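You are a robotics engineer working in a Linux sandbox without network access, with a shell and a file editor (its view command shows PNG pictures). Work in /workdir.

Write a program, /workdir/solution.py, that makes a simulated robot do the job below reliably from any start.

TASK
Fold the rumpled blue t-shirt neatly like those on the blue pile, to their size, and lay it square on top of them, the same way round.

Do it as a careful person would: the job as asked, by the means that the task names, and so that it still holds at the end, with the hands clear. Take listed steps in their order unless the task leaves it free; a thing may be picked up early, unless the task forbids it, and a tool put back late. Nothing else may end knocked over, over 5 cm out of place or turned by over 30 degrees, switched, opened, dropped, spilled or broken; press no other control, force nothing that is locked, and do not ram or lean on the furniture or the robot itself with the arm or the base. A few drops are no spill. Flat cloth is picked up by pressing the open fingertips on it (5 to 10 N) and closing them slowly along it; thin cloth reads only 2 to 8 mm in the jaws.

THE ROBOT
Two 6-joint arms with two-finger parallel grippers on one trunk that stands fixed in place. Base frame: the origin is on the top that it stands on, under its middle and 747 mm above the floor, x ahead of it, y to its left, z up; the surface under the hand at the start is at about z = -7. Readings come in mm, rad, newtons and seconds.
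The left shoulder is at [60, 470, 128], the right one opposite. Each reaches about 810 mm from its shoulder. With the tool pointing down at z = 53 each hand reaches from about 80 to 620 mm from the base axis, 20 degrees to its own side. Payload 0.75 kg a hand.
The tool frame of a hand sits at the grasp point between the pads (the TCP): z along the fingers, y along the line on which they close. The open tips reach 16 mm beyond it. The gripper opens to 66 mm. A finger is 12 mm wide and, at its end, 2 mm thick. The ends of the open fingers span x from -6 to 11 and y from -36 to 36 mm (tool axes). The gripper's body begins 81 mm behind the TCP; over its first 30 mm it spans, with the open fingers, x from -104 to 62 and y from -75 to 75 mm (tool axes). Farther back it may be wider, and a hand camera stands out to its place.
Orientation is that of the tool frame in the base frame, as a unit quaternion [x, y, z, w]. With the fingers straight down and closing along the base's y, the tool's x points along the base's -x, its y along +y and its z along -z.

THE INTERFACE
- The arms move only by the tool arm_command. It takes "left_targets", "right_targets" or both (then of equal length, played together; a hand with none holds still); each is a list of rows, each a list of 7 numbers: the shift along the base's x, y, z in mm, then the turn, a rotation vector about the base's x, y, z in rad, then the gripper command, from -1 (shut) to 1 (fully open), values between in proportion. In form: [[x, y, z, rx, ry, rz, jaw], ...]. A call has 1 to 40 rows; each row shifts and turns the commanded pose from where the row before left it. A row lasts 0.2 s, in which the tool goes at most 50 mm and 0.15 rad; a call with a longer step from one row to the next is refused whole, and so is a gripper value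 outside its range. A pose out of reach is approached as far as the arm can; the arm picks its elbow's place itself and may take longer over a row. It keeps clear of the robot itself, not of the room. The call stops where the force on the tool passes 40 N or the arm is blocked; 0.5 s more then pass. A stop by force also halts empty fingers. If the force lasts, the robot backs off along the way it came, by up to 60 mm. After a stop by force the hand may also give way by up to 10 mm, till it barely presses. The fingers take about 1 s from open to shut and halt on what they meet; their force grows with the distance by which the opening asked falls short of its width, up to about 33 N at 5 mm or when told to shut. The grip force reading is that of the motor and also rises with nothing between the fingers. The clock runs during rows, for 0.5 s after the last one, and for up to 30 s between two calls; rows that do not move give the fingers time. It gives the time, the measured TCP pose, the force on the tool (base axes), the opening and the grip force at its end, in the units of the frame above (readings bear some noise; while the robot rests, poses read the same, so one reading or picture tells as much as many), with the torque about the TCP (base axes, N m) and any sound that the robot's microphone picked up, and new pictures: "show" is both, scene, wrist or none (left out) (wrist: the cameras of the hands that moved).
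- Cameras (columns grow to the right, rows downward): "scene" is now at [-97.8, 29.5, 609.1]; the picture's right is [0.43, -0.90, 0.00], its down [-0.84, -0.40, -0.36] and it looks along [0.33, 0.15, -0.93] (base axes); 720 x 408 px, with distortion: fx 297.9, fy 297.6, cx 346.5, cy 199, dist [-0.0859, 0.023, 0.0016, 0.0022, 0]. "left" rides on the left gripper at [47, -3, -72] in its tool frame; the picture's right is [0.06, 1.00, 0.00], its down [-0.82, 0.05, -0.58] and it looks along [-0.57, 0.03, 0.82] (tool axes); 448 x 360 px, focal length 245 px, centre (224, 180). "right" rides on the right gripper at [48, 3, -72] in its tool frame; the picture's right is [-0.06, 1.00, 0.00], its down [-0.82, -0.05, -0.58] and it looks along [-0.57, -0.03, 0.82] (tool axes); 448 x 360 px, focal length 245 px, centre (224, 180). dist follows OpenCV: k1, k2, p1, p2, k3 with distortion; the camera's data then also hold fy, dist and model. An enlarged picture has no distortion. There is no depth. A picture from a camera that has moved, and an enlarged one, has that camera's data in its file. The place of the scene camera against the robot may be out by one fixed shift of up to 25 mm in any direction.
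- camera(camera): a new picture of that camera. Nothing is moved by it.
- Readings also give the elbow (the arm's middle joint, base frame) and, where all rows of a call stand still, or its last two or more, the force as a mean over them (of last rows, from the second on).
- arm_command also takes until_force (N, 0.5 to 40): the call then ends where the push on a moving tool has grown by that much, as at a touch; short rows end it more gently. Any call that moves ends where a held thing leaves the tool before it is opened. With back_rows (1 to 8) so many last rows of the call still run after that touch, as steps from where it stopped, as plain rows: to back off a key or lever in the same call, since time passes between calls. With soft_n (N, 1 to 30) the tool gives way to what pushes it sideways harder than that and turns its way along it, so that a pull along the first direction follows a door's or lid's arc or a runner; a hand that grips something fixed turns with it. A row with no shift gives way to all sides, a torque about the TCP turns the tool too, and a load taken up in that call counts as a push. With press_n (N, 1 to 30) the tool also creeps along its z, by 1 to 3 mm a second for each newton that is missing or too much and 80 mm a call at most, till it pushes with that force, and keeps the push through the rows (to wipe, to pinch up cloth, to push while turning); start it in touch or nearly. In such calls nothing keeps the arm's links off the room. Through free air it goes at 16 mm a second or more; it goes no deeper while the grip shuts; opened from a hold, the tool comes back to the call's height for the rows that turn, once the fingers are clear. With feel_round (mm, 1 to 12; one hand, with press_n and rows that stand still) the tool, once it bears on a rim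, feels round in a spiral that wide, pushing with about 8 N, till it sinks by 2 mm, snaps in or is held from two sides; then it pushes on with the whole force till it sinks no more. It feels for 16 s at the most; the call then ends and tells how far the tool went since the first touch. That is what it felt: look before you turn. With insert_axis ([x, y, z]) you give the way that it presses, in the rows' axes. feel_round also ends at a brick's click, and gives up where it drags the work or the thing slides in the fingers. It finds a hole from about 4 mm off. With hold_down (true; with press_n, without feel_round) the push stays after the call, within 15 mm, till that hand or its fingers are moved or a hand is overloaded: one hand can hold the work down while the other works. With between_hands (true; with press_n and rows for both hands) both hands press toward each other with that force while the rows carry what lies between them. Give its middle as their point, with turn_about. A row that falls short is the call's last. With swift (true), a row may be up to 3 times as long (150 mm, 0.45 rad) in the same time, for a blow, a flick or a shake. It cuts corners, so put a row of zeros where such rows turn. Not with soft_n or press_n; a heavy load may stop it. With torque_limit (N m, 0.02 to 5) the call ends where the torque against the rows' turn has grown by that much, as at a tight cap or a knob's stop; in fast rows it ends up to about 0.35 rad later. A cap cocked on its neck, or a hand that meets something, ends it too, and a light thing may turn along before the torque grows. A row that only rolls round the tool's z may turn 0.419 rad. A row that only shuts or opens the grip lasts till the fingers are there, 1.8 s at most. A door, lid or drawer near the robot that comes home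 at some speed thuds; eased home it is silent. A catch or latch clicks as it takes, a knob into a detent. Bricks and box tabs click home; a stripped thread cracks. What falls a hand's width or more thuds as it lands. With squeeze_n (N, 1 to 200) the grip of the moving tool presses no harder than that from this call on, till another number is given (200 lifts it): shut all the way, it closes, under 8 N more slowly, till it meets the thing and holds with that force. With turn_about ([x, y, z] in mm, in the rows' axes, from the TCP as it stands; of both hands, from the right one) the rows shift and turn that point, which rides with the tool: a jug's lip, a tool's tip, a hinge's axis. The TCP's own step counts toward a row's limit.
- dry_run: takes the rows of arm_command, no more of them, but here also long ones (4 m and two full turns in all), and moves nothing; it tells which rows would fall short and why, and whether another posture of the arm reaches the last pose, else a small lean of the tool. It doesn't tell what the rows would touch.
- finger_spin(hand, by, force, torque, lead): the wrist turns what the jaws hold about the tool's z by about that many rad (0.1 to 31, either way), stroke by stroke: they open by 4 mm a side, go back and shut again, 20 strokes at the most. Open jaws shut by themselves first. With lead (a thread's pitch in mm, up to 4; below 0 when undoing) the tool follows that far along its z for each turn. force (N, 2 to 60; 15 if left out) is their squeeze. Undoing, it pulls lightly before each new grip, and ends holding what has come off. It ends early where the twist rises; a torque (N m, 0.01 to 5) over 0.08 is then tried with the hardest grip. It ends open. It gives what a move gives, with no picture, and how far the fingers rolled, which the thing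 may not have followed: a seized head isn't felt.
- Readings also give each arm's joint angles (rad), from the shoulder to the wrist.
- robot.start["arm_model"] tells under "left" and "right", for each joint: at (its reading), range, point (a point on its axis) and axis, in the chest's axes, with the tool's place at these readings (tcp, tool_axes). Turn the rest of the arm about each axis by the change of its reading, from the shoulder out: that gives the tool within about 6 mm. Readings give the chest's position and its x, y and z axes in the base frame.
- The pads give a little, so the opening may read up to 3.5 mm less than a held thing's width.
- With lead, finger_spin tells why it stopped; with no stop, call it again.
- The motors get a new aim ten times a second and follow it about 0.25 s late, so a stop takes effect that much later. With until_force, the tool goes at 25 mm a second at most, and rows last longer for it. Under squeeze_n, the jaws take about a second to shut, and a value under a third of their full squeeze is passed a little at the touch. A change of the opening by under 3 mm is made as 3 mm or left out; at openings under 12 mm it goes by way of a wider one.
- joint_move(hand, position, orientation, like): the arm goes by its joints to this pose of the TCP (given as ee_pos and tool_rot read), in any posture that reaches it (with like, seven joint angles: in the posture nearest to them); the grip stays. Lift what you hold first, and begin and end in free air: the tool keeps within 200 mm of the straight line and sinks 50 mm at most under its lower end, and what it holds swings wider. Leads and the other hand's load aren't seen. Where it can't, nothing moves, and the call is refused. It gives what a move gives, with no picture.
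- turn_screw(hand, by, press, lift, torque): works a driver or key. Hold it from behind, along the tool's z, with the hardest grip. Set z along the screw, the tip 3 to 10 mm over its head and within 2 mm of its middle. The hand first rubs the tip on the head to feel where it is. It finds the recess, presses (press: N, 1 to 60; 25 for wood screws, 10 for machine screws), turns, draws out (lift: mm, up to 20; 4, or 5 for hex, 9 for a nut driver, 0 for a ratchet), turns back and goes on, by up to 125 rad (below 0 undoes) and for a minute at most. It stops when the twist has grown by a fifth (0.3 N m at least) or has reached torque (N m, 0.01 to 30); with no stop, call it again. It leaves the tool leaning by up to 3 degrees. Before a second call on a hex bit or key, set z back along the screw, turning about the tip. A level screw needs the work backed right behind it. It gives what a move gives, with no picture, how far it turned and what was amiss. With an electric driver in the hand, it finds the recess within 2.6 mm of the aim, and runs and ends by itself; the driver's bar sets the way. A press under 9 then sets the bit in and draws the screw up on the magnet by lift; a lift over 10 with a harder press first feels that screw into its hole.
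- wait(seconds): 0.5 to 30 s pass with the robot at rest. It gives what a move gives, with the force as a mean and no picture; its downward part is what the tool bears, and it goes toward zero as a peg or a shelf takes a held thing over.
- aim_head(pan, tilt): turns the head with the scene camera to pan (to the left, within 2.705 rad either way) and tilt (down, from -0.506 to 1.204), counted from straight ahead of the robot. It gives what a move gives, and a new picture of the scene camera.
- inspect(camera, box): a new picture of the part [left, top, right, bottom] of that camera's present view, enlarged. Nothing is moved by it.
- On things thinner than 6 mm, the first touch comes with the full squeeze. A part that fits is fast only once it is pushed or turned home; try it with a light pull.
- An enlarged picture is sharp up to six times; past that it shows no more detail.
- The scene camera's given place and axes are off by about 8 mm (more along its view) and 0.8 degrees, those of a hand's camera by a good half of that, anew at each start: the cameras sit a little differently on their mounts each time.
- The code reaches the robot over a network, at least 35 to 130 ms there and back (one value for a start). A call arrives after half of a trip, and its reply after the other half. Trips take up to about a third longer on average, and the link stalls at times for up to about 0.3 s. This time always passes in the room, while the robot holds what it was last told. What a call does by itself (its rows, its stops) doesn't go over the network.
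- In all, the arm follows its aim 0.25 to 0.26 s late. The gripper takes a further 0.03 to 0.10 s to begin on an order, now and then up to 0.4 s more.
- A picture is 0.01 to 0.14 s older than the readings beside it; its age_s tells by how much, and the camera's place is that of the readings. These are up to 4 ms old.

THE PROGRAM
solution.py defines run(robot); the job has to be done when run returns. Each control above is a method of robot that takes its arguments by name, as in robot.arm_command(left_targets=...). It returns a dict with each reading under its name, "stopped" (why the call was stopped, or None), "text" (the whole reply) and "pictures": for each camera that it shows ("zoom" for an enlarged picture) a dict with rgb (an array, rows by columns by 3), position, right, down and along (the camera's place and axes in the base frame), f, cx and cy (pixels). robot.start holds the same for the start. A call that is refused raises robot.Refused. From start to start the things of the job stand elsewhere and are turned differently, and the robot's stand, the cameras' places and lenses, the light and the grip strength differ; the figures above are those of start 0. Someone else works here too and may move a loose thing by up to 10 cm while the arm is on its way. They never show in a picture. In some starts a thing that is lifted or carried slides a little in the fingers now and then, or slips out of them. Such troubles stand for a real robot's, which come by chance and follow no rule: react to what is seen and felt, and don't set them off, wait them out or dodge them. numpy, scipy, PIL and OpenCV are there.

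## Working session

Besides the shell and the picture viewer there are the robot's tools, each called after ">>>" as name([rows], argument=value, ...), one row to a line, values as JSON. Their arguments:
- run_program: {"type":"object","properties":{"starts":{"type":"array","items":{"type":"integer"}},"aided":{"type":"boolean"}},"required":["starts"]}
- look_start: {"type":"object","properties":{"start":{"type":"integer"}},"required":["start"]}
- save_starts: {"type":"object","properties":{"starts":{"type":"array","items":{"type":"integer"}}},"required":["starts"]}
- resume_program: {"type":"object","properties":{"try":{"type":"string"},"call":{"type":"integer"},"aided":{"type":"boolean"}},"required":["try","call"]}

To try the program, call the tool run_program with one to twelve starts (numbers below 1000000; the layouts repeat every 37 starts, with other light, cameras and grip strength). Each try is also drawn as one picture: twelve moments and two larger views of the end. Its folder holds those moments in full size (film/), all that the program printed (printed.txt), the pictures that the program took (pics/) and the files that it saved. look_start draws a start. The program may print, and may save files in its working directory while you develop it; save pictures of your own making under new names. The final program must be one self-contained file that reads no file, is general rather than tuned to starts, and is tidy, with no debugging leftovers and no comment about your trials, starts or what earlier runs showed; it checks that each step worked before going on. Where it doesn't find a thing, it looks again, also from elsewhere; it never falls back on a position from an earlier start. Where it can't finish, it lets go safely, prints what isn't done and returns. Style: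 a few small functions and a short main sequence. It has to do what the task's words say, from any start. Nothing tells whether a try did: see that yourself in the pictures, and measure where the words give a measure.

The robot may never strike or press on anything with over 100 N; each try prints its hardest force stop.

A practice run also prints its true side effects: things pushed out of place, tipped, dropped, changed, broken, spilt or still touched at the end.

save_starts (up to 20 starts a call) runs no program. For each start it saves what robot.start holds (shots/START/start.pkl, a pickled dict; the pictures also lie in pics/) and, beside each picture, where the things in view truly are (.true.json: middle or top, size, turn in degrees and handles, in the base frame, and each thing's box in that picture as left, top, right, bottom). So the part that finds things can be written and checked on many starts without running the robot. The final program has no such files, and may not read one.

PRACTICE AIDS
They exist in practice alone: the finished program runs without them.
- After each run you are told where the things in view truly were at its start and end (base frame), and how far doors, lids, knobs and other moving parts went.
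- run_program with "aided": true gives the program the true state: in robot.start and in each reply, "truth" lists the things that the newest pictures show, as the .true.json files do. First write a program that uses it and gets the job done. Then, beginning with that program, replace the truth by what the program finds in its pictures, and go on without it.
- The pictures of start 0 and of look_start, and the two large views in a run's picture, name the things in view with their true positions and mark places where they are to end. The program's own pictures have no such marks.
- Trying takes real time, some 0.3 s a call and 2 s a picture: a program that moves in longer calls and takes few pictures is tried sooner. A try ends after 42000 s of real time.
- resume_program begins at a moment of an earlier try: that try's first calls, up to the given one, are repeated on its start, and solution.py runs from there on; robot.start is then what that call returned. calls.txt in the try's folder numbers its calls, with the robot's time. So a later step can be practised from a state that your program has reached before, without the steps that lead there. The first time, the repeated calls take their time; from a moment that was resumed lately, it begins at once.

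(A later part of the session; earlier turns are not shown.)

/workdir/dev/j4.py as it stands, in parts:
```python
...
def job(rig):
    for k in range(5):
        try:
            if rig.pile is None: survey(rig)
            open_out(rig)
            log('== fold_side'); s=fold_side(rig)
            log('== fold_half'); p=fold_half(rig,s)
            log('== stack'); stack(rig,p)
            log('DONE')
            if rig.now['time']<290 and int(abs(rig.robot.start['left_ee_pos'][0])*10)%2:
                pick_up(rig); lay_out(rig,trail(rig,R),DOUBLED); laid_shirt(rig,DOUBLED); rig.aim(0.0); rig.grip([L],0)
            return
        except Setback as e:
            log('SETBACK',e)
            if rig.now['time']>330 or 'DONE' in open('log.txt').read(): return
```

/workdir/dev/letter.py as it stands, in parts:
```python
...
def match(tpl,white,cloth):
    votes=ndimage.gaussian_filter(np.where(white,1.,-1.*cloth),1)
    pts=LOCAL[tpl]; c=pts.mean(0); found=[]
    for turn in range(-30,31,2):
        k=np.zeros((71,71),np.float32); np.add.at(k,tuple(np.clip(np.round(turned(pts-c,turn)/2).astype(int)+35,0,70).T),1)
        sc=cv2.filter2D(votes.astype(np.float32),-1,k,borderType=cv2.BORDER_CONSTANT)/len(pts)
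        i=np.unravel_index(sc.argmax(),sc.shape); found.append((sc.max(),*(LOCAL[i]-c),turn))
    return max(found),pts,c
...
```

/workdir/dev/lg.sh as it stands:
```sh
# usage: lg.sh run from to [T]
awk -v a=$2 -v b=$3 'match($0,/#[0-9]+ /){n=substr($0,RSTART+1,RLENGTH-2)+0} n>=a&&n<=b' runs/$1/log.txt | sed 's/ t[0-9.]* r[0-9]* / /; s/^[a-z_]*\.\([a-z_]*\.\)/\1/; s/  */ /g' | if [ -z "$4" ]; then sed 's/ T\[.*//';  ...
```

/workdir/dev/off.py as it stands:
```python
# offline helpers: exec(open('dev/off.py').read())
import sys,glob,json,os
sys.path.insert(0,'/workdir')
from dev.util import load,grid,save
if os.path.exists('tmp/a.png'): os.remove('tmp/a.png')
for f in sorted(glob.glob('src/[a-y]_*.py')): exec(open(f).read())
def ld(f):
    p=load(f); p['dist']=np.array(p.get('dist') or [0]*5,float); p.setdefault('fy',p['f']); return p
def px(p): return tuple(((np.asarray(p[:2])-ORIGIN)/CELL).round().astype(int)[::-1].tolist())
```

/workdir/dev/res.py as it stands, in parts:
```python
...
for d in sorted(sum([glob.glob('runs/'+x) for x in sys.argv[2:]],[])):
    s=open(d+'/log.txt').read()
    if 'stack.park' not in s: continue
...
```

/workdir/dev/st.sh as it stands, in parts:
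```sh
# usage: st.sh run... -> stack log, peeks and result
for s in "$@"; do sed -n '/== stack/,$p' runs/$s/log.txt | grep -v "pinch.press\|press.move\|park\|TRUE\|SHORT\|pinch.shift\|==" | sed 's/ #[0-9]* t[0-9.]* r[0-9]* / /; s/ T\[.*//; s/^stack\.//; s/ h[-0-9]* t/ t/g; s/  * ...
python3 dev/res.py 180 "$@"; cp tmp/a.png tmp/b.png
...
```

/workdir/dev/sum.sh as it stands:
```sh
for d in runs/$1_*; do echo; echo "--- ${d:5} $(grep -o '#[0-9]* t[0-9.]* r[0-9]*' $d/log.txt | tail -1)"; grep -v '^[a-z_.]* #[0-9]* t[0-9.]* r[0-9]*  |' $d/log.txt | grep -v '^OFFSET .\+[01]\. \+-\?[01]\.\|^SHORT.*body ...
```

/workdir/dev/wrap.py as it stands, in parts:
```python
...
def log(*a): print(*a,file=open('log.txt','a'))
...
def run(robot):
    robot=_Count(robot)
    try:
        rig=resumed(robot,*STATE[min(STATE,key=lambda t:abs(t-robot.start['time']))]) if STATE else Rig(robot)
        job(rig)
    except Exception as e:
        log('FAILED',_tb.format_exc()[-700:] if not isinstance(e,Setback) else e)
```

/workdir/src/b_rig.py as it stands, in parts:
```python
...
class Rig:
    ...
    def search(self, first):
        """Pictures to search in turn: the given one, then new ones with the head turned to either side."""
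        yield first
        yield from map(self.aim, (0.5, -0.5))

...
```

>>> run_program(starts=[75,87,94,86,111,113,114,116,119,120,122,126], aided=true)

```text
start 75: the program ran to its end; ended at 285 s after 141 calls; force stops 0; side effects: none; picture: runs/060_start75/film.png
truly, at the start (base frame, mm): rumpled blue t-shirt middle [290.0, -128.0, 16.0], its own corners (two of the hem, then the upper outer ends) [[274.0, -117.0, -8.0], [291.0, -181.0, -8.0], [302.0, -222.0, -4.0], [246.0, -39.0, -9.0]], the middle of its top edge [258.0, -239.0, -8.0], 24% lying open; folded blue t-shirt middle [255.0, 279.0, 43.0], turned 90.0 degrees; folded blue t-shirt middle [242.0, 280.0, 21.0], turned 92.0 degrees; folded blue t-shirt middle [251.0, 277.0, 1.0], turned 89.0 degrees
truly, at the end (base frame, mm): rumpled blue t-shirt middle [250.0, 259.0, 65.0], its own corners (two of the hem, then the upper outer ends) [[154.0, 228.0, 58.0], [180.0, 260.0, 73.0], [222.0, 217.0, 67.0], [212.0, 313.0, 66.0]], the middle of its top edge [149.0, 246.0, 58.0], 26% lying open; folded blue t-shirt middle [253.0, 276.0, 43.0], turned 91.0 degrees; folded blue t-shirt middle [241.0, 279.0, 21.0], turned 92.0 degrees; folded blue t-shirt middle [250.0, 276.0, 1.0], turned 89.0 degrees

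start 87: the program ran to its end; ended at 811 s after 410 calls; force stops 0; side effects: shop shirt is still touched; picture: runs/060_start87/film.png
truly, at the start (base frame, mm): rumpled blue t-shirt middle [238.0, -104.0, 20.0], its own corners (two of the hem, then the upper outer ends) [[220.0, -98.0, -4.0], [255.0, -155.0, -4.0], [278.0, -190.0, 0.0], [171.0, -32.0, -5.0]], the middle of its top edge [240.0, -219.0, -4.0], 24% lying open; folded blue t-shirt middle [172.0, 247.0, 46.0], turned 93.0 degrees; folded blue t-shirt middle [159.0, 247.0, 25.0], turned 94.0 degrees; folded blue t-shirt middle [168.0, 244.0, 4.0], turned 91.0 degrees
truly, at the end (base frame, mm): rumpled blue t-shirt middle [283.0, -72.0, 1.0], its own corners (two of the hem, then the upper outer ends) [[389.0, 200.0, 11.0], [196.0, -40.0, 29.0], [378.0, -317.0, 15.0], [91.0, 8.0, 0.0]], the middle of its top edge [172.0, -197.0, -3.0], 65% lying open; folded blue t-shirt middle [183.0, 248.0, 46.0], turned 84.0 degrees; folded blue t-shirt middle [168.0, 247.0, 4.0], turned 91.0 degrees; folded blue t-shirt middle [160.0, 251.0, 25.0], turned 93.0 degrees

start 94: the program ran to its end; ended at 365 s after 190 calls; force stops 0; side effects: none; picture: runs/060_start94/film.png
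truly, at the start (base frame, mm): rumpled blue t-shirt middle [240.0, -166.0, 20.0], its own corners (two of the hem, then the upper outer ends) [[223.0, -156.0, -4.0], [248.0, -219.0, -4.0], [264.0, -258.0, 0.0], [186.0, -83.0, -5.0]], the middle of its top edge [222.0, -279.0, -4.0], 24% lying open; folded blue t-shirt middle [168.0, 249.0, 46.0], turned 91.0 degrees; folded blue t-shirt middle [155.0, 250.0, 25.0], turned 92.0 degrees; folded blue t-shirt middle [163.0, 246.0, 4.0], turned 90.0 degrees
truly, at the end (base frame, mm): rumpled blue t-shirt middle [174.0, 232.0, 70.0], its own corners (two of the hem, then the upper outer ends) [[90.0, 191.0, 65.0], [113.0, 234.0, 70.0], [136.0, 182.0, 75.0], [133.0, 278.0, 75.0]], the middle of its top edge [58.0, 200.0, 64.0], 28% lying open; folded blue t-shirt middle [167.0, 249.0, 46.0], turned 91.0 degrees; folded blue t-shirt middle [154.0, 250.0, 25.0], turned 92.0 degrees; folded blue t-shirt middle [163.0, 247.0, 4.0], turned 90.0 degrees

start 86: the program ran to its end; ended at 447 s after 239 calls; force stops 0; side effects: shop shirt is still touched; picture: runs/060_start86/film.png
truly, at the start (base frame, mm): rumpled blue t-shirt middle [153.0, -241.0, 18.0], its own corners (two of the hem, then the upper outer ends) [[135.0, -235.0, -7.0], [170.0, -292.0, -7.0], [192.0, -327.0, -3.0], [85.0, -169.0, -7.0]], the middle of its top edge [155.0, -356.0, -7.0], 24% lying open; folded blue t-shirt middle [155.0, 195.0, 44.0], turned 84.0 degrees; folded blue t-shirt middle [142.0, 198.0, 23.0], turned 85.0 degrees; folded blue t-shirt middle [150.0, 193.0, 2.0], turned 82.0 degrees
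truly, at the end (base frame, mm): rumpled blue t-shirt middle [353.0, 20.0, 81.0], its own corners (two of the hem, then the upper outer ends) [[335.0, -90.0, -3.0], [419.0, -23.0, -63.0], [327.0, 50.0, -7.0], [326.0, 17.0, 314.0]], the middle of its top edge [340.0, 75.0, 69.0], 15% lying open; folded blue t-shirt middle [155.0, 185.0, 44.0], turned 94.0 degrees; folded blue t-shirt middle [146.0, 186.0, 2.0], turned 86.0 degrees; folded blue t-shirt middle [140.0, 188.0, 23.0], turned 89.0 degrees

start 111: the program ran to its end; ended at 379 s after 187 calls; force stops 0; side effects: shop shirt is still touched; picture: runs/060_start111/film.png
truly, at the start (base frame, mm): rumpled blue t-shirt middle [189.0, 171.0, 20.0], its own corners (two of the hem, then the upper outer ends) [[205.0, 160.0, -4.0], [186.0, 224.0, -4.0], [173.0, 264.0, 0.0], [236.0, 83.0, -4.0]], the middle of its top edge [217.0, 282.0, -4.0], 24% lying open; folded blue t-shirt middle [135.0, -229.0, 47.0], turned -93.0 degrees; folded blue t-shirt middle [148.0, -231.0, 25.0], turned -92.0 degrees; folded blue t-shirt middle [139.0, -227.0, 5.0], turned -94.0 degrees
truly, at the end (base frame, mm): rumpled blue t-shirt middle [283.0, -540.0, 75.0], its own corners (two of the hem, then the upper outer ends) [[241.0, -619.0, -90.0], [336.0, -645.0, -55.0], [366.0, -522.0, 87.0], [282.0, -402.0, -4.0]], the middle of its top edge [333.0, -462.0, 210.0], 22% lying open; folded blue t-shirt middle [136.0, -223.0, 47.0], turned -96.0 degrees; folded blue t-shirt middle [146.0, -228.0, 25.0], turned -93.0 degrees; folded blue t-shirt middle [139.0, -227.0, 5.0], turned -94.0 degrees

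start 113: the program ran to its end; ended at 293 s after 142 calls; force stops 0; side effects: none; picture: runs/060_start113/film.png
truly, at the start (base frame, mm): rumpled blue t-shirt middle [201.0, -207.0, 25.0], its own corners (two of the hem, then the upper outer ends) [[182.0, -202.0, 1.0], [222.0, -256.0, 1.0], [247.0, -289.0, 5.0], [128.0, -140.0, 0.0]], the middle of its top edge [212.0, -321.0, 1.0], 24% lying open; folded blue t-shirt middle [184.0, 232.0, 52.0], turned 87.0 degrees; folded blue t-shirt middle [171.0, 233.0, 30.0], turned 89.0 degrees; folded blue t-shirt middle [180.0, 230.0, 10.0], turned 86.0 degrees
truly, at the end (base frame, mm): rumpled blue t-shirt middle [183.0, 224.0, 74.0], its own corners (two of the hem, then the upper outer ends) [[86.0, 183.0, 69.0], [98.0, 232.0, 67.0], [169.0, 184.0, 75.0], [154.0, 287.0, 71.0]], the middle of its top edge [79.0, 194.0, 64.0], 26% lying open; folded blue t-shirt middle [183.0, 232.0, 52.0], turned 88.0 degrees; folded blue t-shirt middle [171.0, 233.0, 30.0], turned 89.0 degrees; folded blue t-shirt middle [180.0, 230.0, 10.0], turned 86.0 degrees

start 114: the program ran to its end; ended at 672 s after 380 calls; force stops 0; side effects: shop shirt is still touched; picture: runs/060_start114/film.png
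truly, at the start (base frame, mm): rumpled blue t-shirt middle [28.0, -204.0, 21.0], its own corners (two of the hem, then the upper outer ends) [[9.0, -202.0, -3.0], [57.0, -249.0, -3.0], [88.0, -278.0, 1.0], [-55.0, -151.0, -3.0]], the middle of its top edge [59.0, -315.0, -3.0], 24% lying open
truly, at the end (base frame, mm): rumpled blue t-shirt middle [101.0, 113.0, 61.0], its own corners (two of the hem, then the upper outer ends) [[106.0, 136.0, 59.0], [134.0, 183.0, 107.0], [54.0, 15.0, 17.0], [162.0, 192.0, 83.0]], the middle of its top edge [73.0, 159.0, 128.0], 18% lying open; folded blue t-shirt middle [37.0, 216.0, 48.0], turned 93.0 degrees; folded blue t-shirt middle [28.0, 214.0, 26.0], turned 90.0 degrees; folded blue t-shirt middle [35.0, 213.0, 6.0], turned 89.0 degrees

start 116: the program ran to its end; ended at 466 s after 247 calls; force stops 0; side effects: none; picture: runs/060_start116/film.png
truly, at the start (base frame, mm): rumpled blue t-shirt middle [262.0, -199.0, 23.0], its own corners (two of the hem, then the upper outer ends) [[247.0, -187.0, -1.0], [264.0, -252.0, -1.0], [275.0, -293.0, 3.0], [219.0, -110.0, -2.0]], the middle of its top edge [231.0, -309.0, -1.0], 24% lying open; folded blue t-shirt middle [203.0, 244.0, 49.0], turned 94.0 degrees; folded blue t-shirt middle [190.0, 244.0, 28.0], turned 95.0 degrees; folded blue t-shirt middle [199.0, 241.0, 8.0], turned 92.0 degrees
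truly, at the end (base frame, mm): rumpled blue t-shirt middle [182.0, 258.0, 74.0], its own corners (two of the hem, then the upper outer ends) [[104.0, 208.0, 62.0], [60.0, 267.0, 57.0], [171.0, 238.0, 78.0], [174.0, 301.0, 76.0]], the middle of its top edge [107.0, 195.0, 82.0], 26% lying open; folded blue t-shirt middle [203.0, 245.0, 49.0], turned 94.0 degrees; folded blue t-shirt middle [190.0, 244.0, 28.0], turned 95.0 degrees; folded blue t-shirt middle [199.0, 242.0, 8.0], turned 92.0 degrees

start 119: the program ran to its end; ended at 291 s after 144 calls; force stops 0; side effects: none; picture: runs/060_start119/film.png
truly, at the start (base frame, mm): rumpled blue t-shirt middle [295.0, -240.0, 21.0], its own corners (two of the hem, then the upper outer ends) [[276.0, -239.0, -4.0], [324.0, -285.0, -4.0], [355.0, -314.0, 0.0], [212.0, -187.0, -4.0]], the middle of its top edge [327.0, -351.0, -4.0], 24% lying open; folded blue t-shirt middle [176.0, 163.0, 47.0], turned 96.0 degrees; folded blue t-shirt middle [163.0, 162.0, 26.0], turned 97.0 degrees; folded blue t-shirt middle [172.0, 160.0, 5.0], turned 95.0 degrees
truly, at the end (base frame, mm): rumpled blue t-shirt middle [185.0, 153.0, 70.0], its own corners (two of the hem, then the upper outer ends) [[102.0, 120.0, 66.0], [104.0, 191.0, 63.0], [173.0, 97.0, 74.0], [171.0, 195.0, 65.0]], the middle of its top edge [75.0, 109.0, 59.0], 27% lying open; folded blue t-shirt middle [176.0, 163.0, 47.0], turned 96.0 degrees; folded blue t-shirt middle [163.0, 162.0, 26.0], turned 97.0 degrees; folded blue t-shirt middle [172.0, 160.0, 5.0], turned 95.0 degrees

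start 120: the program ran to its end; ended at 326 s after 164 calls; force stops 0; side effects: none; picture: runs/060_start120/film.png
truly, at the start (base frame, mm): rumpled blue t-shirt middle [225.0, 192.0, 18.0], its own corners (two of the hem, then the upper outer ends) [[241.0, 181.0, -7.0], [223.0, 245.0, -7.0], [210.0, 286.0, -3.0], [271.0, 104.0, -7.0]], the middle of its top edge [254.0, 303.0, -7.0], 23% lying open; folded blue t-shirt middle [160.0, -225.0, 44.0], turned -94.0 degrees; folded blue t-shirt middle [173.0, -226.0, 23.0], turned -92.0 degrees; folded blue t-shirt middle [165.0, -223.0, 2.0], turned -95.0 degrees
truly, at the end (base frame, mm): rumpled blue t-shirt middle [146.0, -235.0, 68.0], its own corners (two of the hem, then the upper outer ends) [[241.0, -225.0, 59.0], [200.0, -314.0, 64.0], [189.0, -200.0, 64.0], [172.0, -273.0, 69.0]], the middle of its top edge [250.0, -266.0, 56.0], 27% lying open; folded blue t-shirt middle [160.0, -226.0, 44.0], turned -93.0 degrees; folded blue t-shirt middle [173.0, -227.0, 23.0], turned -92.0 degrees; folded blue t-shirt middle [165.0, -223.0, 2.0], turned -95.0 degrees

start 122: the program ran to its end; ended at 300 s after 160 calls; force stops 0; side effects: none; picture: runs/060_start122/film.png
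truly, at the start (base frame, mm): rumpled blue t-shirt middle [253.0, -268.0, 17.0], its own corners (two of the hem, then the upper outer ends) [[235.0, -262.0, -7.0], [273.0, -317.0, -7.0], [297.0, -352.0, -3.0], [182.0, -199.0, -8.0]], the middle of its top edge [262.0, -382.0, -7.0], 24% lying open; folded blue t-shirt middle [204.0, 158.0, 43.0], turned 92.0 degrees; folded blue t-shirt middle [191.0, 158.0, 22.0], turned 93.0 degrees
truly, at the end (base frame, mm): rumpled blue t-shirt middle [210.0, 154.0, 69.0], its own corners (two of the hem, then the upper outer ends) [[143.0, 143.0, 64.0], [124.0, 196.0, 56.0], [192.0, 120.0, 68.0], [173.0, 208.0, 60.0]], the middle of its top edge [104.0, 130.0, 64.0], 27% lying open; folded blue t-shirt middle [204.0, 159.0, 43.0], turned 92.0 degrees; folded blue t-shirt middle [191.0, 158.0, 22.0], turned 93.0 degrees; folded blue t-shirt middle [200.0, 155.0, 1.0], turned 90.0 degrees

start 126: the program ran to its end; ended at 564 s after 283 calls; force stops 0; side effects: none; picture: runs/060_start126/film.png
truly, at the start (base frame, mm): rumpled blue t-shirt middle [117.0, 170.0, 18.0], its own corners (two of the hem, then the upper outer ends) [[132.0, 159.0, -6.0], [116.0, 223.0, -6.0], [106.0, 264.0, -2.0], [159.0, 81.0, -7.0]], the middle of its top edge [150.0, 280.0, -6.0], 24% lying open; folded blue t-shirt middle [135.0, -233.0, 44.0], turned -83.0 degrees; folded blue t-shirt middle [148.0, -232.0, 23.0], turned -82.0 degrees; folded blue t-shirt middle [139.0, -230.0, 2.0], turned -85.0 degrees
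truly, at the end (base frame, mm): rumpled blue t-shirt middle [130.0, -246.0, 67.0], its own corners (two of the hem, then the upper outer ends) [[215.0, -239.0, 64.0], [175.0, -331.0, 63.0], [171.0, -188.0, 66.0], [176.0, -272.0, 65.0]], the middle of its top edge [230.0, -262.0, 56.0], 27% lying open; folded blue t-shirt middle [134.0, -235.0, 44.0], turned -84.0 degrees; folded blue t-shirt middle [147.0, -235.0, 23.0], turned -83.0 degrees; folded blue t-shirt middle [139.0, -232.0, 2.0], turned -85.0 degrees
```

```bash
cd /workdir && cat > dev/brief.py <<'E'
# usage: brief.py run... -> one compact line per try
import re,sys,glob
for d in sorted(sum([glob.glob('runs/'+x) for x in sys.argv[1:]],[])):
    o=[];last='';n=0;t=0;T=''
    for l in open(d+'/log.txt'):
        m=re.search(r'#(\d+) t([\d.]+) r\d+ ([^|]*)\|',l)
        if m:
            n,t=m[1],round(float(m[2]))
            if m[3].strip(): o.append(f'STOP#{n} {m[3][:30]}')
        elif l.startswith('survey '): m=re.match(r'survey (\S+) \[\s*(\S+)',l); o.append(('M' if m[1][0]=='-' else '')+f'E{float(m[2]):.0f}')
        elif l.startswith('shirt'): o.append(re.match(r'shirt (\S+)',l)[1].lstrip('0'))
        elif l.startswith('HOLD'): o[-1]+='x' if 'None' in l else 'T' if 'left' in l else 'F'
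        elif l.startswith('FOLDED'): last=l.split('size')[1].strip()
        elif l.startswith(('== fold_half','== stack')): o.append(f'[{last}]'); last=''
        elif l.startswith('OFFSET'): last=re.sub(r'\.(?=[ \]])','',l[7:].strip())
        elif l.startswith('TRUEP c'): T=re.sub(r'corners.*neck','neck',l[6:].strip()).replace(', ',',').split(' open')[0]
        elif l.startswith(('SETBACK','DONE','FAILED')): o.append(f'{last} {T} #{n} t{t} {l.strip()};'); last=T=''
        elif l.startswith('PILE'): o.append('PM'+re.sub(r'\.(?=[ \]])','',l[10:].strip()))
    print(d[5:].replace('_start',':'),re.sub(' +',' ',' '.join(o)))
E
python3 dev/brief.py '060_*'; python3 dev/res.py 250 '060_*'
```

```text
060:111 ME636 .97x .96F .96T .97 [172 430 0.94] PM109 fold_half.move [ 1 6 0 -3] [182 215 0.9] [-4 -7 0] emblem 0.94 out 21844.0 c [164,206] neck [205,192] mid/top 25.0 202.0 #159 t313 SETBACK the shirt sticks out beyond the pile; STOP#187 stopped in row 11 (left hand): #187 t379 SETBACK the shirt slipped out of the fingers;
060:113 E400 .98F .96T .97T .97 [170 423 0.93] [169 224 0.9] [7 1 8] emblem 1.02 out 0.0 c [0,8] neck [103,42] mid/top 12.0 34.0 #141 t292 DONE;
060:114 E268 .76x .9x STOP#66 stopped in row 8 (left hand): #74 t126 SETBACK an arm did not get to its place; .87x .95x #121 t214 SETBACK the shirt is not in sight; .86x PM170 open_out.trail.move [-1 -5 0 -3] .91x .94x .91x .75x .93x .65x .9x STOP#380 stopped in row 5 (right hand): PM380 open_out.lay_out.move [-1 6 0 5] #380 t672 SETBACK the shirt slipped out of the fingers;
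060:116 E448 .87x .94x .95x .98x .97F .89T .94T .94 [177 427 0.89] [184 223 0.85] [ 18 -30 28] emblem 0.86 out 552.0 c [20,-14] neck [99,43] mid/top 15.0 40.0 #246 t466 SETBACK the shirt does not lie square on the pile;
060:119 E424 .96F .97T .95T .97 [165 422 0.94] [171 219 0.91] [ 7 -1 6] emblem 1.04 out 0.0 c [-8,11] neck [106,43] mid/top 13.0 38.0 #143 t290 DONE;
060:120 ME748 .9x .98F .95T .95 [178 424 0.93] [180 224 0.92] [10 1 8] emblem 0.91 out 148.0 c [-14,10] neck [92,35] mid/top 14.0 44.0 #163 t326 DONE;
060:122 E436 .86x .99F .91T .93 [174 432 0.92] [186 229 0.88] [8 2 6] emblem 0.98 out 0.0 c [-6,5] neck [101,25] mid/top 16.0 45.0 #159 t300 DONE;
060:126 ME600 .95x .97F .88T .98 [184 430 0.84] 206 214 0.84 #121 t237 SETBACK a fold did not come out neat; .98x .98F .96T .97T .96 [178 434 0.89] [182 225 0.92] [16 13 10] emblem 0.86 out 0.0 c [-5,11] neck [93,37] mid/top 13.0 47.0 #282 t564 SETBACK the shirt does not lie square on the pile;
060:75 E480 .98F .97T .98T .99 [174 430 0.91] [179 219 0.89] PM139 stack.smooth.shift [-2 -3 0 1] [5 7 2] emblem 1.0 out 36.0 c [3,17] neck [105,28] mid/top 12.0 34.0 #140 t285 DONE;
060:86 E356 .97F .97T .96T .96 [172 429 0.87] [176 223 0.89] PM129 stack.let_go.grip [-2 -4 4 0] PM131 stack.let_go.shift [-2 -5 -5 1] PM147 smooth.touch.grip [3 1 0 3] PM149 stack.smooth [3 0 1 4] [-17 -18 24] emblem 0.0 out 504.0 c [-16,11] neck [68,6] mid/top 16.0 51.0 #151 t295 SETBACK the shirt does not lie square on the pile; .87x [-27 -25 24] emblem 0.0 out 380.0 c [-16,11] neck [68,6] mid/top 16.0 51.0 #239 t447 SETBACK the fingers did not catch the cloth;
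060:87 E412 .98F .96T .97T .97 [173 421 0.91] [177 210 0.9] [ 1 0 12] emblem 0.0 out 160.0 c [5,19] neck [106,49] mid/top 16.0 40.0 #143 t288 SETBACK the shirt does not lie square on the pile; .92x .94x .93F .82x .96F .88T .9x .96x PM346 pinch.press.settle [ 9 -1 0 -8] .99x .98F [-10 -7 12] emblem 0.0 out 52.0 c [5,19] neck [106,49] mid/top 16.0 40.0 #410 t810 SETBACK the shirt does not lie open;
060:94 E396 .98x .91x .98F .97T .98 [174 425 0.92] [176 227 0.91] [ 7 4 10] emblem 0.92 out 376.0 c [-7,17] neck [110,47] mid/top 14.0 35.0 #189 t365 SETBACK the shirt does not lie square on the pile;
```

View /workdir/tmp/a.png

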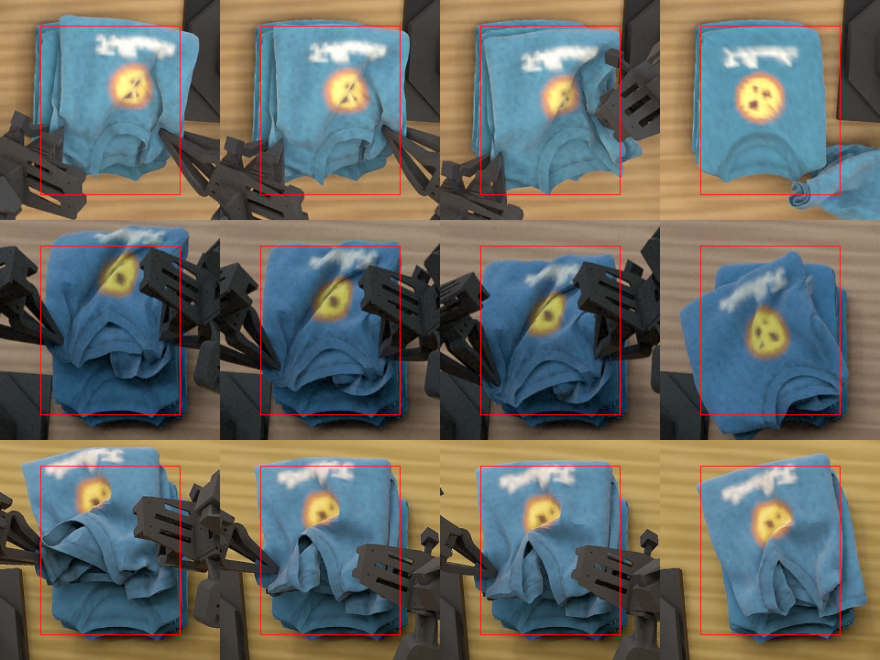

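```bash
cd /workdir; f(){ echo "-- $1"; sed -n '/== stack/,$p' runs/$1/log.txt | sed '/stack.park/,$d' | grep "align\|let_go\|smooth\|OFFSET\|lay.settle" | grep -v "smooth.move\|PILE" | sed 's/ t[0-9.]* r[0-9]* / /; s/ T\[.*\(\[[^]]*\]\)\]/ N\1/; s/^stack\.//; s/ h[-0-9]* t/ t/g; s/  */ /g' | awk '{if($1=="smooth.touch.grip"){l=$0;n++;next} if(l){print n,l;l="";n=0} print}'; }; f 060_start87; f 060_start111; f 060_start86
```

```text
-- 060_start87
lay.settle #115 |l [148,312,75] t29 F[-2,-9,-2] g8.4 |r [159,182,73] t44 F[2,26,-3] g7.7 N[117,228,79]
OFFSET [-44. -8. 2.] emblem 0.0 out 0.0
align.settle #117 |l [134,314,79] t29 F[4,-13,-4] g8.6 |r [139,181,80] t45 F[2,26,-3] g7.4 N[98,229,84]
OFFSET [-26. -4. 0.] emblem 0.0 out 0.0
align.settle #119 |l [124,313,83] t28 F[8,-16,-1] g8.4 |r [126,180,81] t45 F[2,26,-2] g7.7 N[87,228,86]
OFFSET [-13. -1. 2.] emblem 0.0 out 0.0
align.settle #121 |l [119,314,83] t30 F[0,-14,3] g8.4 |r [121,180,81] t45 F[2,26,-1] g7.7 N[82,228,86]
let_go.grip #122 |l [117,321,80] t30 F[0,-1,3] g32.4 |r [122,175,76] t44 F[1,6,-3] g31.7 N[80,217,67]
let_go.shift #123 |l [113,356,95] t30 F[1,-2,-6] g32.4 |r [123,147,107] t44 F[1,13,-2] g31.7 N[80,217,67]
let_go.shift #124 |l [114,355,138] t31 F[0,-1,-6] g32.4 |r [122,145,147] t43 F[0,1,-6] g31.7 N[80,217,67]
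smooth.settle #126 |l [118,290,85] t33 F[0,2,5] g12.5 |r [119,205,90] t40 F[-1,3,4] g11.5 N[80,217,67]
3 smooth.touch.grip #129 |l [118,290,77] t33 F[1,2,6] g12.5 |r [119,205,71] t41 F[0,2,5] g11.5 N[77,213,69]
smooth #130 |l [117,312,72] t33 F[7,-5,0] g12.5 |r [117,191,65] t41 F[1,17,5] g10.3 N[77,210,68]
smooth.shift #131 |l [116,315,127] t33 F[1,-1,-6] g12.5 |r [116,184,93] t37 F[0,0,-6] g11.5 N[76,204,68]
smooth.settle #133 |l [95,303,88] t35 F[0,0,4] g12.5 |r [99,187,101] t41 F[2,12,1] g11.5 N[76,204,68]
7 smooth.touch.grip #140 |l [95,303,71] t35 F[2,1,5] g12.5 |r [99,188,69] t43 F[0,1,5] g11.5 N[72,205,77]
smooth #141 |l [94,318,67] t36 F[6,-6,-2] g12.5 |r [97,176,65] t44 F[0,15,6] g10.3 N[70,194,71]
smooth.shift #142 |l [91,320,122] t36 F[1,0,-6] g12.5 |r [97,169,94] t40 F[0,0,-5] g11.5 N[68,190,66]
-- 060_start111
lay.settle #130 |l [153,292,75] t43 F[2,-14,4] g7.3 |r [155,164,78] t45 F[-2,13,3] g7.3 N[202,249,77]
OFFSET [-19. 39. -6.] emblem 0.64 out 148.0
align.settle #132 |l [144,292,78] t44 F[-2,-14,-2] g7.3 |r [165,163,77] t45 F[-10,5,1] g7.7 N[198,254,76]
align.settle #133 |l [145,293,80] t43 F[0,-14,-2] g7.7 |r [172,163,80] t45 F[-10,6,0] g7.7 N[200,256,77]
OFFSET [-12. 26. 0.] emblem 0.66 out 0.0
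align.settle #135 |l [136,292,78] t43 F[9,-7,0] g7.3 |r [191,164,76] t44 F[-11,0,0] g6.6 N[205,264,89]
OFFSET [-5. 15. 6.] emblem 0.48 out 80.0
align.settle #137 |l [136,290,80] t39 F[0,-13,-3] g7.3 |r [194,165,78] t45 F[-11,-2,0] g6.6 N[206,265,86]
let_go.grip #138 |l [138,285,82] t40 F[0,-1,0] g32.2 |r [212,160,75] t44 F[-6,-11,0] g32.2 N[219,247,82]
let_go.shift #139 |l [120,323,98] t40 F[-2,-9,-1] g32.2 |r [227,130,80] t43 F[7,14,-2] g32.2 N[220,249,80]
let_go.shift #140 |l [121,326,138] t41 F[0,-2,-6] g32.2 |r [226,129,121] t42 F[0,2,-5] g32.2 N[220,249,80]
smooth.settle #142 |l [145,269,88] t42 F[1,1,7] g12.2 |r [181,190,85] t40 F[-3,-6,0] g12.2 N[219,249,80]
3 smooth.touch.grip #145 |l [145,269,80] t42 F[0,-1,7] g11.9 |r [181,192,71] t41 F[0,3,7] g11.9 N[219,251,83]
smooth #146 |l [135,290,74] t42 F[0,-8,-2] g11.9 |r [183,179,68] t41 F[3,19,8] g10.5 N[218,253,75]
smooth.shift #147 |l [136,295,127] t42 F[2,-3,-8] g12.2 |r [190,175,106] t39 F[-3,-5,-4] g12.2 N[222,250,74]
smooth.settle #149 |l [163,277,92] t41 F[0,0,5] g12.2 |r [211,175,112] t42 F[-5,-11,-1] g12.2 N[222,250,74]
7 smooth.touch.grip #156 |l [163,277,74] t41 F[1,1,6] g11.9 |r [210,176,72] t42 F[1,2,5] g12.2 N[220,259,74]
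smooth #157 |l [156,289,71] t41 F[2,-12,0] g11.5 |r [212,166,68] t43 F[4,17,7] g10.5 N[211,256,80]
smooth.shift #158 |l [157,296,124] t41 F[2,-2,-8] g12.2 |r [217,160,95] t40 F[0,1,-5] g12.2 N[208,278,95]
-- 060_start86
lay.settle #118 |l [136,262,78] t32 F[0,-14,3] g5.7 |r [127,137,78] t45 F[4,20,4] g4.4 N[125,207,93]
OFFSET [-44. -35. 16.] emblem 0.0 out 0.0
align.settle #120 |l [126,265,75] t30 F[4,-21,-2] g5.3 |r [95,136,73] t45 F[4,9,2] g4.4 N[113,209,78]
OFFSET [-27. -19. 14.] emblem 0.0 out 0.0
align.settle #122 |l [122,266,76] t28 F[-4,-15,-6] g5.1 |r [92,137,74] t45 F[4,10,2] g4.4 N[109,210,78]
align.settle #123 |l [123,266,77] t27 F[-5,-15,-6] g5.1 |r [92,137,74] t45 F[2,10,2] g4.4 N[109,210,78]
align.settle #124 |l [122,266,77] t26 F[-4,-15,-5] g5.1 |r [92,137,74] t45 F[3,9,1] g4.4 N[109,210,77]
OFFSET [-23. -17. 14.] emblem 0.0 out 0.0
align.settle #126 |l [120,265,77] t24 F[-5,-14,-5] g5.1 |r [91,137,74] t45 F[3,10,1] g4.4 N[107,210,77]
align.settle #127 |l [119,264,77] t23 F[-4,-13,-5] g5.1 |r [90,137,74] t45 F[2,9,1] g4.4 N[106,209,76]
align.settle #128 |l [118,264,77] t23 F[-4,-14,-6] g5.1 |r [90,137,73] t45 F[2,10,1] g4.4 N[105,209,76]
let_go.grip #129 |l [119,272,73] t21 F[-1,0,1] g31.9 |r [92,134,70] t44 F[1,4,6] g31.2 N[99,195,85]
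let_go.shift #130 |l [121,281,73] t21 F[0,-4,-6] g31.9 |r [91,134,70] t44 F[0,4,7] g31.5 N[99,195,85]
let_go.shift #131 |l [122,282,115] t21 F[0,-2,-6] g31.9 |r [92,125,78] t40 F[2,-1,-6] g32.6 N[97,194,75]
smooth.settle #133 |l [103,239,82] t25 F[4,-6,2] g12.1 |r [50,168,83] t36 F[-1,7,3] g12.5 N[97,193,74]
5 smooth.touch.grip #138 |l [103,238,68] t25 F[2,0,6] g12.1 |r [49,169,71] t37 F[-1,2,7] g11.2 N[96,194,73]
smooth #139 |l [113,256,62] t25 F[1,-10,0] g12.1 |r [46,156,70] t37 F[0,16,6] g10.6 N[87,187,69]
smooth.shift #140 |l [112,259,116] t25 F[0,0,-6] g12.1 |r [43,150,101] t34 F[2,-2,-6] g11.7 N[85,184,68]
smooth.settle #142 |l [82,258,86] t26 F[2,1,6] g12.1 |r [21,157,85] t26 F[1,-14,-1] g11.7 N[85,184,68]
6 smooth.touch.grip #148 |l [82,259,67] t26 F[-1,0,6] g12.1 |r [20,160,49] t27 F[-2,2,4] g11.7 N[86,183,68]
smooth #149 |l [91,271,62] t26 F[1,-10,1] g12.1 |r [22,149,40] t27 F[0,18,4] g12.3 N[89,178,69]
smooth.shift #150 |l [89,275,116] t26 F[0,-2,-6] g12.1 |r [16,142,77] t24 F[1,-2,-6] g11.7 N[88,174,68]
```

```bash
cd /workdir && python3 - <<'E'
import cv2,glob,numpy as np
rows=[]
for s in (111,116,86):
    rows.append(np.hstack([(255*(cv2.resize(cv2.imread(f),(220,220))/255)**.75).astype(np.uint8) for f in sorted(glob.glob(f'runs/060_start{s}/v*_wp.png'))[:4]]))
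cv2.imwrite('tmp/a.png',np.vstack(rows))
E
```

```text
(no output)
```

View /workdir/tmp/a.png

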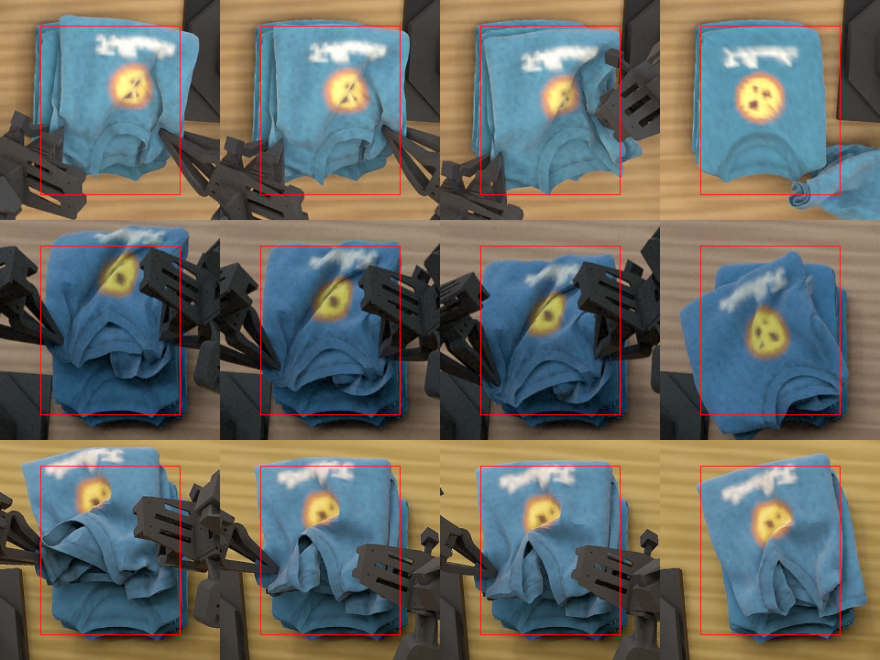

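```bash
cd /workdir && ls runs/060_start111/film | tr '\n' ' '; python3 - <<'E'
import cv2,glob,numpy as np
im=cv2.imread('runs/060_start111/film.png')[-400:]
cv2.imwrite('tmp/a.png',im)
E
bash dev/lg.sh 060_start111 159 187 T | cut -c1-170 | grep -v "touch\|settle" | head -16; for s in 060_start116 060_start111 060_start86 060_start113 060_start120; do echo "-- $s"; sed -n '/== stack/,$p' runs/$s/log.txt | grep "pinch.grip\|lift.move\|turn_over\|lay\.\|OFFSET" | head -9 | sed '/OFFSET/q' | sed 's/ #[0-9]* t[0-9.]* r[0-9]* / /; s/ T\[.*//; s/^stack\.//; s/ h[-0-9]* t/ t/g; s/  */ /g'; done; for d in runs/059_* runs/060_*; do grep -m1 OFFSET $d/log.txt | sed "s/^OFFSET/${d:5}/; s/ emblem.*//"; done
```

```text
00_0s.png 01_17s.png 02_45s.png 03_67s.png 04_89s.png 05_119s.png 06_141s.png 07_182s.png 08_219s.png 09_261s.png 10_328s.png 11_379s.png park.move #159 |l [296,476,241] h-44 t20 F[-4,-4,-7] g12.2 |r [302,-477,276] h46 t3 F[-4,0,-6] g12.2 T[[239,263,59],[261,327,-4],[366,476,74],[308,545,-4],[327,438,198]]
OFFSET [-4. -7. 0.] emblem 0.94 out 21844.0
TRUEP c [164, 206] corners [[197, 311], [255, 226], [120, 22], [95, 47]] neck [205, 192] mid/top 25.0 202.0 open 0.2
SETBACK the shirt sticks out beyond the pile
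press.move #163 |l [328,430,50] h130 t22 F[3,0,4] g40.2 T[[256,274,26],[263,339,-4],[355,543,7],[321,543,-4],[334,457,47]]
pinch.grip #166 |l [327,430,5] h131 t21 F[2,0,7] g5.9 T[[256,274,25],[263,339,-4],[364,528,8],[321,543,-4],[326,449,13]]
pinch.shift #167 |l [319,432,28] h131 t23 F[0,0,-7] g4.9 T[[256,274,24],[263,339,-4],[366,530,8],[321,544,-4],[318,451,33]]
release.grip #168 |r [302,-478,278] h47 t3 F[-4,2,-3] g26.2 T[[256,274,24],[263,339,-4],[366,530,8],[321,544,-4],[318,451,33]]
release.move #169 |r [301,-481,372] h47 t3 F[-6,0,-8] g26.2 T[[256,274,24],[263,339,-4],[366,530,8],[321,544,-4],[318,451,33]]
park.move #170 |r [304,-478,239] h45 t1 F[8,-1,4] g26.2 T[[256,274,24],[263,339,-4],[366,530,8],[321,544,-4],[318,451,33]]
trail.move #171 |l [284,91,217] h-167 t5 F[-6,11,-6] g4.5 T[[294,306,2],[330,248,-4],[246,136,111],[288,91,-2],[273,94,209]]
trail.move #172 |l [179,-101,510] h-73 t80 F[2,-6,4] g4.5 T[[158,-81,75],[132,-130,147],[151,-167,408],[134,-171,270],[178,-111,520]]
trail.grip #173 |l [178,-101,510] h-73 t80 F[1,-5,2] g4.5 T[[185,-50,77],[146,-98,145],[146,-152,404],[139,-142,263],[176,-109,521]]
trail.move #174 |l [323,26,312] h-72 t28 F[-9,11,-12] g4.5 T[[185,29,-4],[277,11,-1],[290,-3,193],[296,5,65],[325,10,310]]
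press.move #176 |r [186,33,49] h131 t4 F[0,3,4] g40.2 T[[185,29,-4],[278,11,-1],[290,-3,192],[297,9,64],[325,10,310]]
pinch.grip #180 |r [192,39,-4] h131 t5 F[1,3,14] g1.8 T[[190,38,-2],[281,9,-2],[291,-4,193],[297,6,65],[325,10,310]]
-- 060_start116
lift.pinch.grip |l [350,-93,9] t23 F[-8,15,9] g8.9 |r [224,-92,2] t8 F[6,-6,14] g7.4 
lift.move |l [249,79,250] t30 F[1,-3,-3] g7.2 |r [237,-31,257] t25 F[-6,-9,-7] g5.6 
turn_over.move |l [235,79,259] t52 F[-6,4,-6] g6.8 |r [245,-30,239] t48 F[7,11,2] g5.7 
lay.move |l [335,293,251] t37 F[7,-10,0] g7.0 |r [334,184,252] t63 F[-6,-8,-6] g5.6 
lay.move |l [335,301,212] t30 F[9,-11,4] g7.1 |r [337,188,211] t58 F[-10,-7,-6] g5.7 
lay.move |l [210,306,126] t30 F[10,-18,1] g7.5 |r [223,184,108] t45 F[3,32,1] g6.0 
lay.settle |l [176,302,86] t28 F[3,-16,7] g8.0 |r [185,175,81] t45 F[3,33,-4] g6.0 
OFFSET [-54. 24. 2.] emblem 0.0 out 0.0
-- 060_start111
lift.pinch.grip |l [235,-75,3] t26 F[4,2,8] g8.8 |r [356,-70,0] t7 F[-4,2,16] g7.3 
lift.move |l [228,68,257] t34 F[-6,7,-6] g7.3 |r [257,-31,240] t23 F[6,12,4] g6.6 
turn_over.move |l [235,72,240] t52 F[-1,1,-4] g7.3 |r [237,-36,252] t48 F[-3,4,-1] g6.6 
lay.move |l [3,282,245] t46 F[7,-10,-7] g7.3 |r [8,167,238] t45 F[0,-4,-6] g7.3 
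lay.move |l [-7,286,200] t40 F[1,-10,4] g7.7 |r [3,169,196] t45 F[-2,14,3] g7.3 
lay.move |l [116,289,112] t26 F[-2,-11,0] g7.3 |r [118,166,118] t45 F[-2,13,3] g7.3 
lay.settle |l [153,292,75] t43 F[2,-14,4] g7.3 |r [155,164,78] t45 F[-2,13,3] g7.3 
OFFSET [-19. 39. -6.] emblem 0.64 out 148.0
-- 060_start86
lift.pinch.grip |l [251,-131,-4] t24 F[-10,16,8] g6.6 |r [129,-91,1] t7 F[6,-1,10] g7.5 
lift.move |l [256,67,252] t30 F[4,-12,2] g5.7 |r [228,-29,248] t24 F[-3,-5,-6] g5.3 
turn_over.move |l [242,77,249] t52 F[-9,-1,-6] g5.1 |r [236,-26,241] t48 F[6,17,4] g4.8 
lay.move |l [293,224,243] t42 F[-1,-10,-7] g5.5 |r [280,118,250] t46 F[-6,-6,-6] g4.8 
lay.move |l [296,233,207] t36 F[8,-13,1] g5.5 |r [284,123,210] t46 F[2,12,5] g5.1 
lay.move |l [169,259,118] t34 F[7,-15,1] g5.7 |r [162,136,119] t46 F[2,18,5] g4.4 
lay.settle |l [136,262,78] t32 F[0,-14,3] g5.7 |r [127,137,78] t45 F[4,20,4] g4.4 
OFFSET [-44. -35. 16.] emblem 0.0 out 0.0
-- 060_start113
lift.pinch.grip |l [311,-104,6] t26 F[1,0,11] g10.5 |r [194,-74,7] t9 F[4,4,13] g7.8 
lift.move |l [254,69,259] t30 F[3,-8,2] g7.2 |r [233,-30,261] t24 F[-4,-8,-7] g6.9 
turn_over.move |l [238,76,258] t52 F[-8,2,-6] g6.6 |r [241,-25,245] t48 F[6,12,3] g6.9 
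lay.move |l [324,264,256] t37 F[5,-9,1] g6.9 |r [312,157,258] t56 F[-6,-9,-5] g6.9 
lay.move |l [319,274,214] t31 F[8,-10,4] g7.2 |r [314,163,215] t51 F[-8,-7,-5] g7.2 
lay.move |l [195,290,127] t30 F[7,-16,1] g7.5 |r [197,172,113] t45 F[6,28,1] g7.5 
lay.settle |l [162,292,87] t28 F[0,-15,5] g7.8 |r [159,169,84] t45 F[4,29,0] g7.5 
OFFSET [-35. -6. -2.] emblem 0.0 out 0.0
-- 060_start120
lift.pinch.grip |l [236,-78,4] t23 F[4,0,10] g10.1 |r [369,-85,-4] t7 F[1,5,11] g7.0 
lift.move |l [230,76,267] t34 F[-6,8,-6] g9.1 |r [257,-35,253] t23 F[7,12,6] g6.5 
turn_over.move |l [236,78,248] t52 F[-1,3,-2] g9.1 |r [235,-41,259] t48 F[-4,1,-2] g6.0 
lay.move |l [21,289,254] t49 F[6,-4,-5] g8.8 |r [30,163,247] t45 F[1,-11,-6] g6.2 
lay.move |l [12,292,207] t42 F[-7,-6,3] g9.1 |r [23,162,197] t44 F[-2,14,3] g6.2 
lay.move |l [144,293,120] t31 F[0,-8,4] g9.4 |r [145,158,129] t46 F[0,7,2] g3.9 
lay.settle |l [178,296,76] t35 F[0,-6,7] g9.1 |r [184,158,78] t46 F[0,7,3] g3.9 
OFFSET [-19. 9. -2.] emblem 0.68 out 0.0
059_start81 [-26.   6.  -2.]
059_start84 [-40. -12.   8.]
059_start86 [-38. -10.  20.]
059_start88 [-37. -11.   2.]
059_start91 [-41.  -9.   0.]
059_start96 [-40.  -9.   4.]
060_start111 [-19.  39.  -6.]
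060_start113 [-35.  -6.  -2.]
060_start116 [-54.  24.   2.]
060_start119 [-26.  -7.   0.]
060_start120 [-19.   9.  -2.]
060_start122 [-24.  -5.  -2.]
060_start126 [ -4.  44. -16.]
060_start75 [-29.  -8.   2.]
060_start86 [-44. -35.  16.]
060_start87 [-44.  -8.   2.]
060_start94 [-32.  -3.   2.]
```

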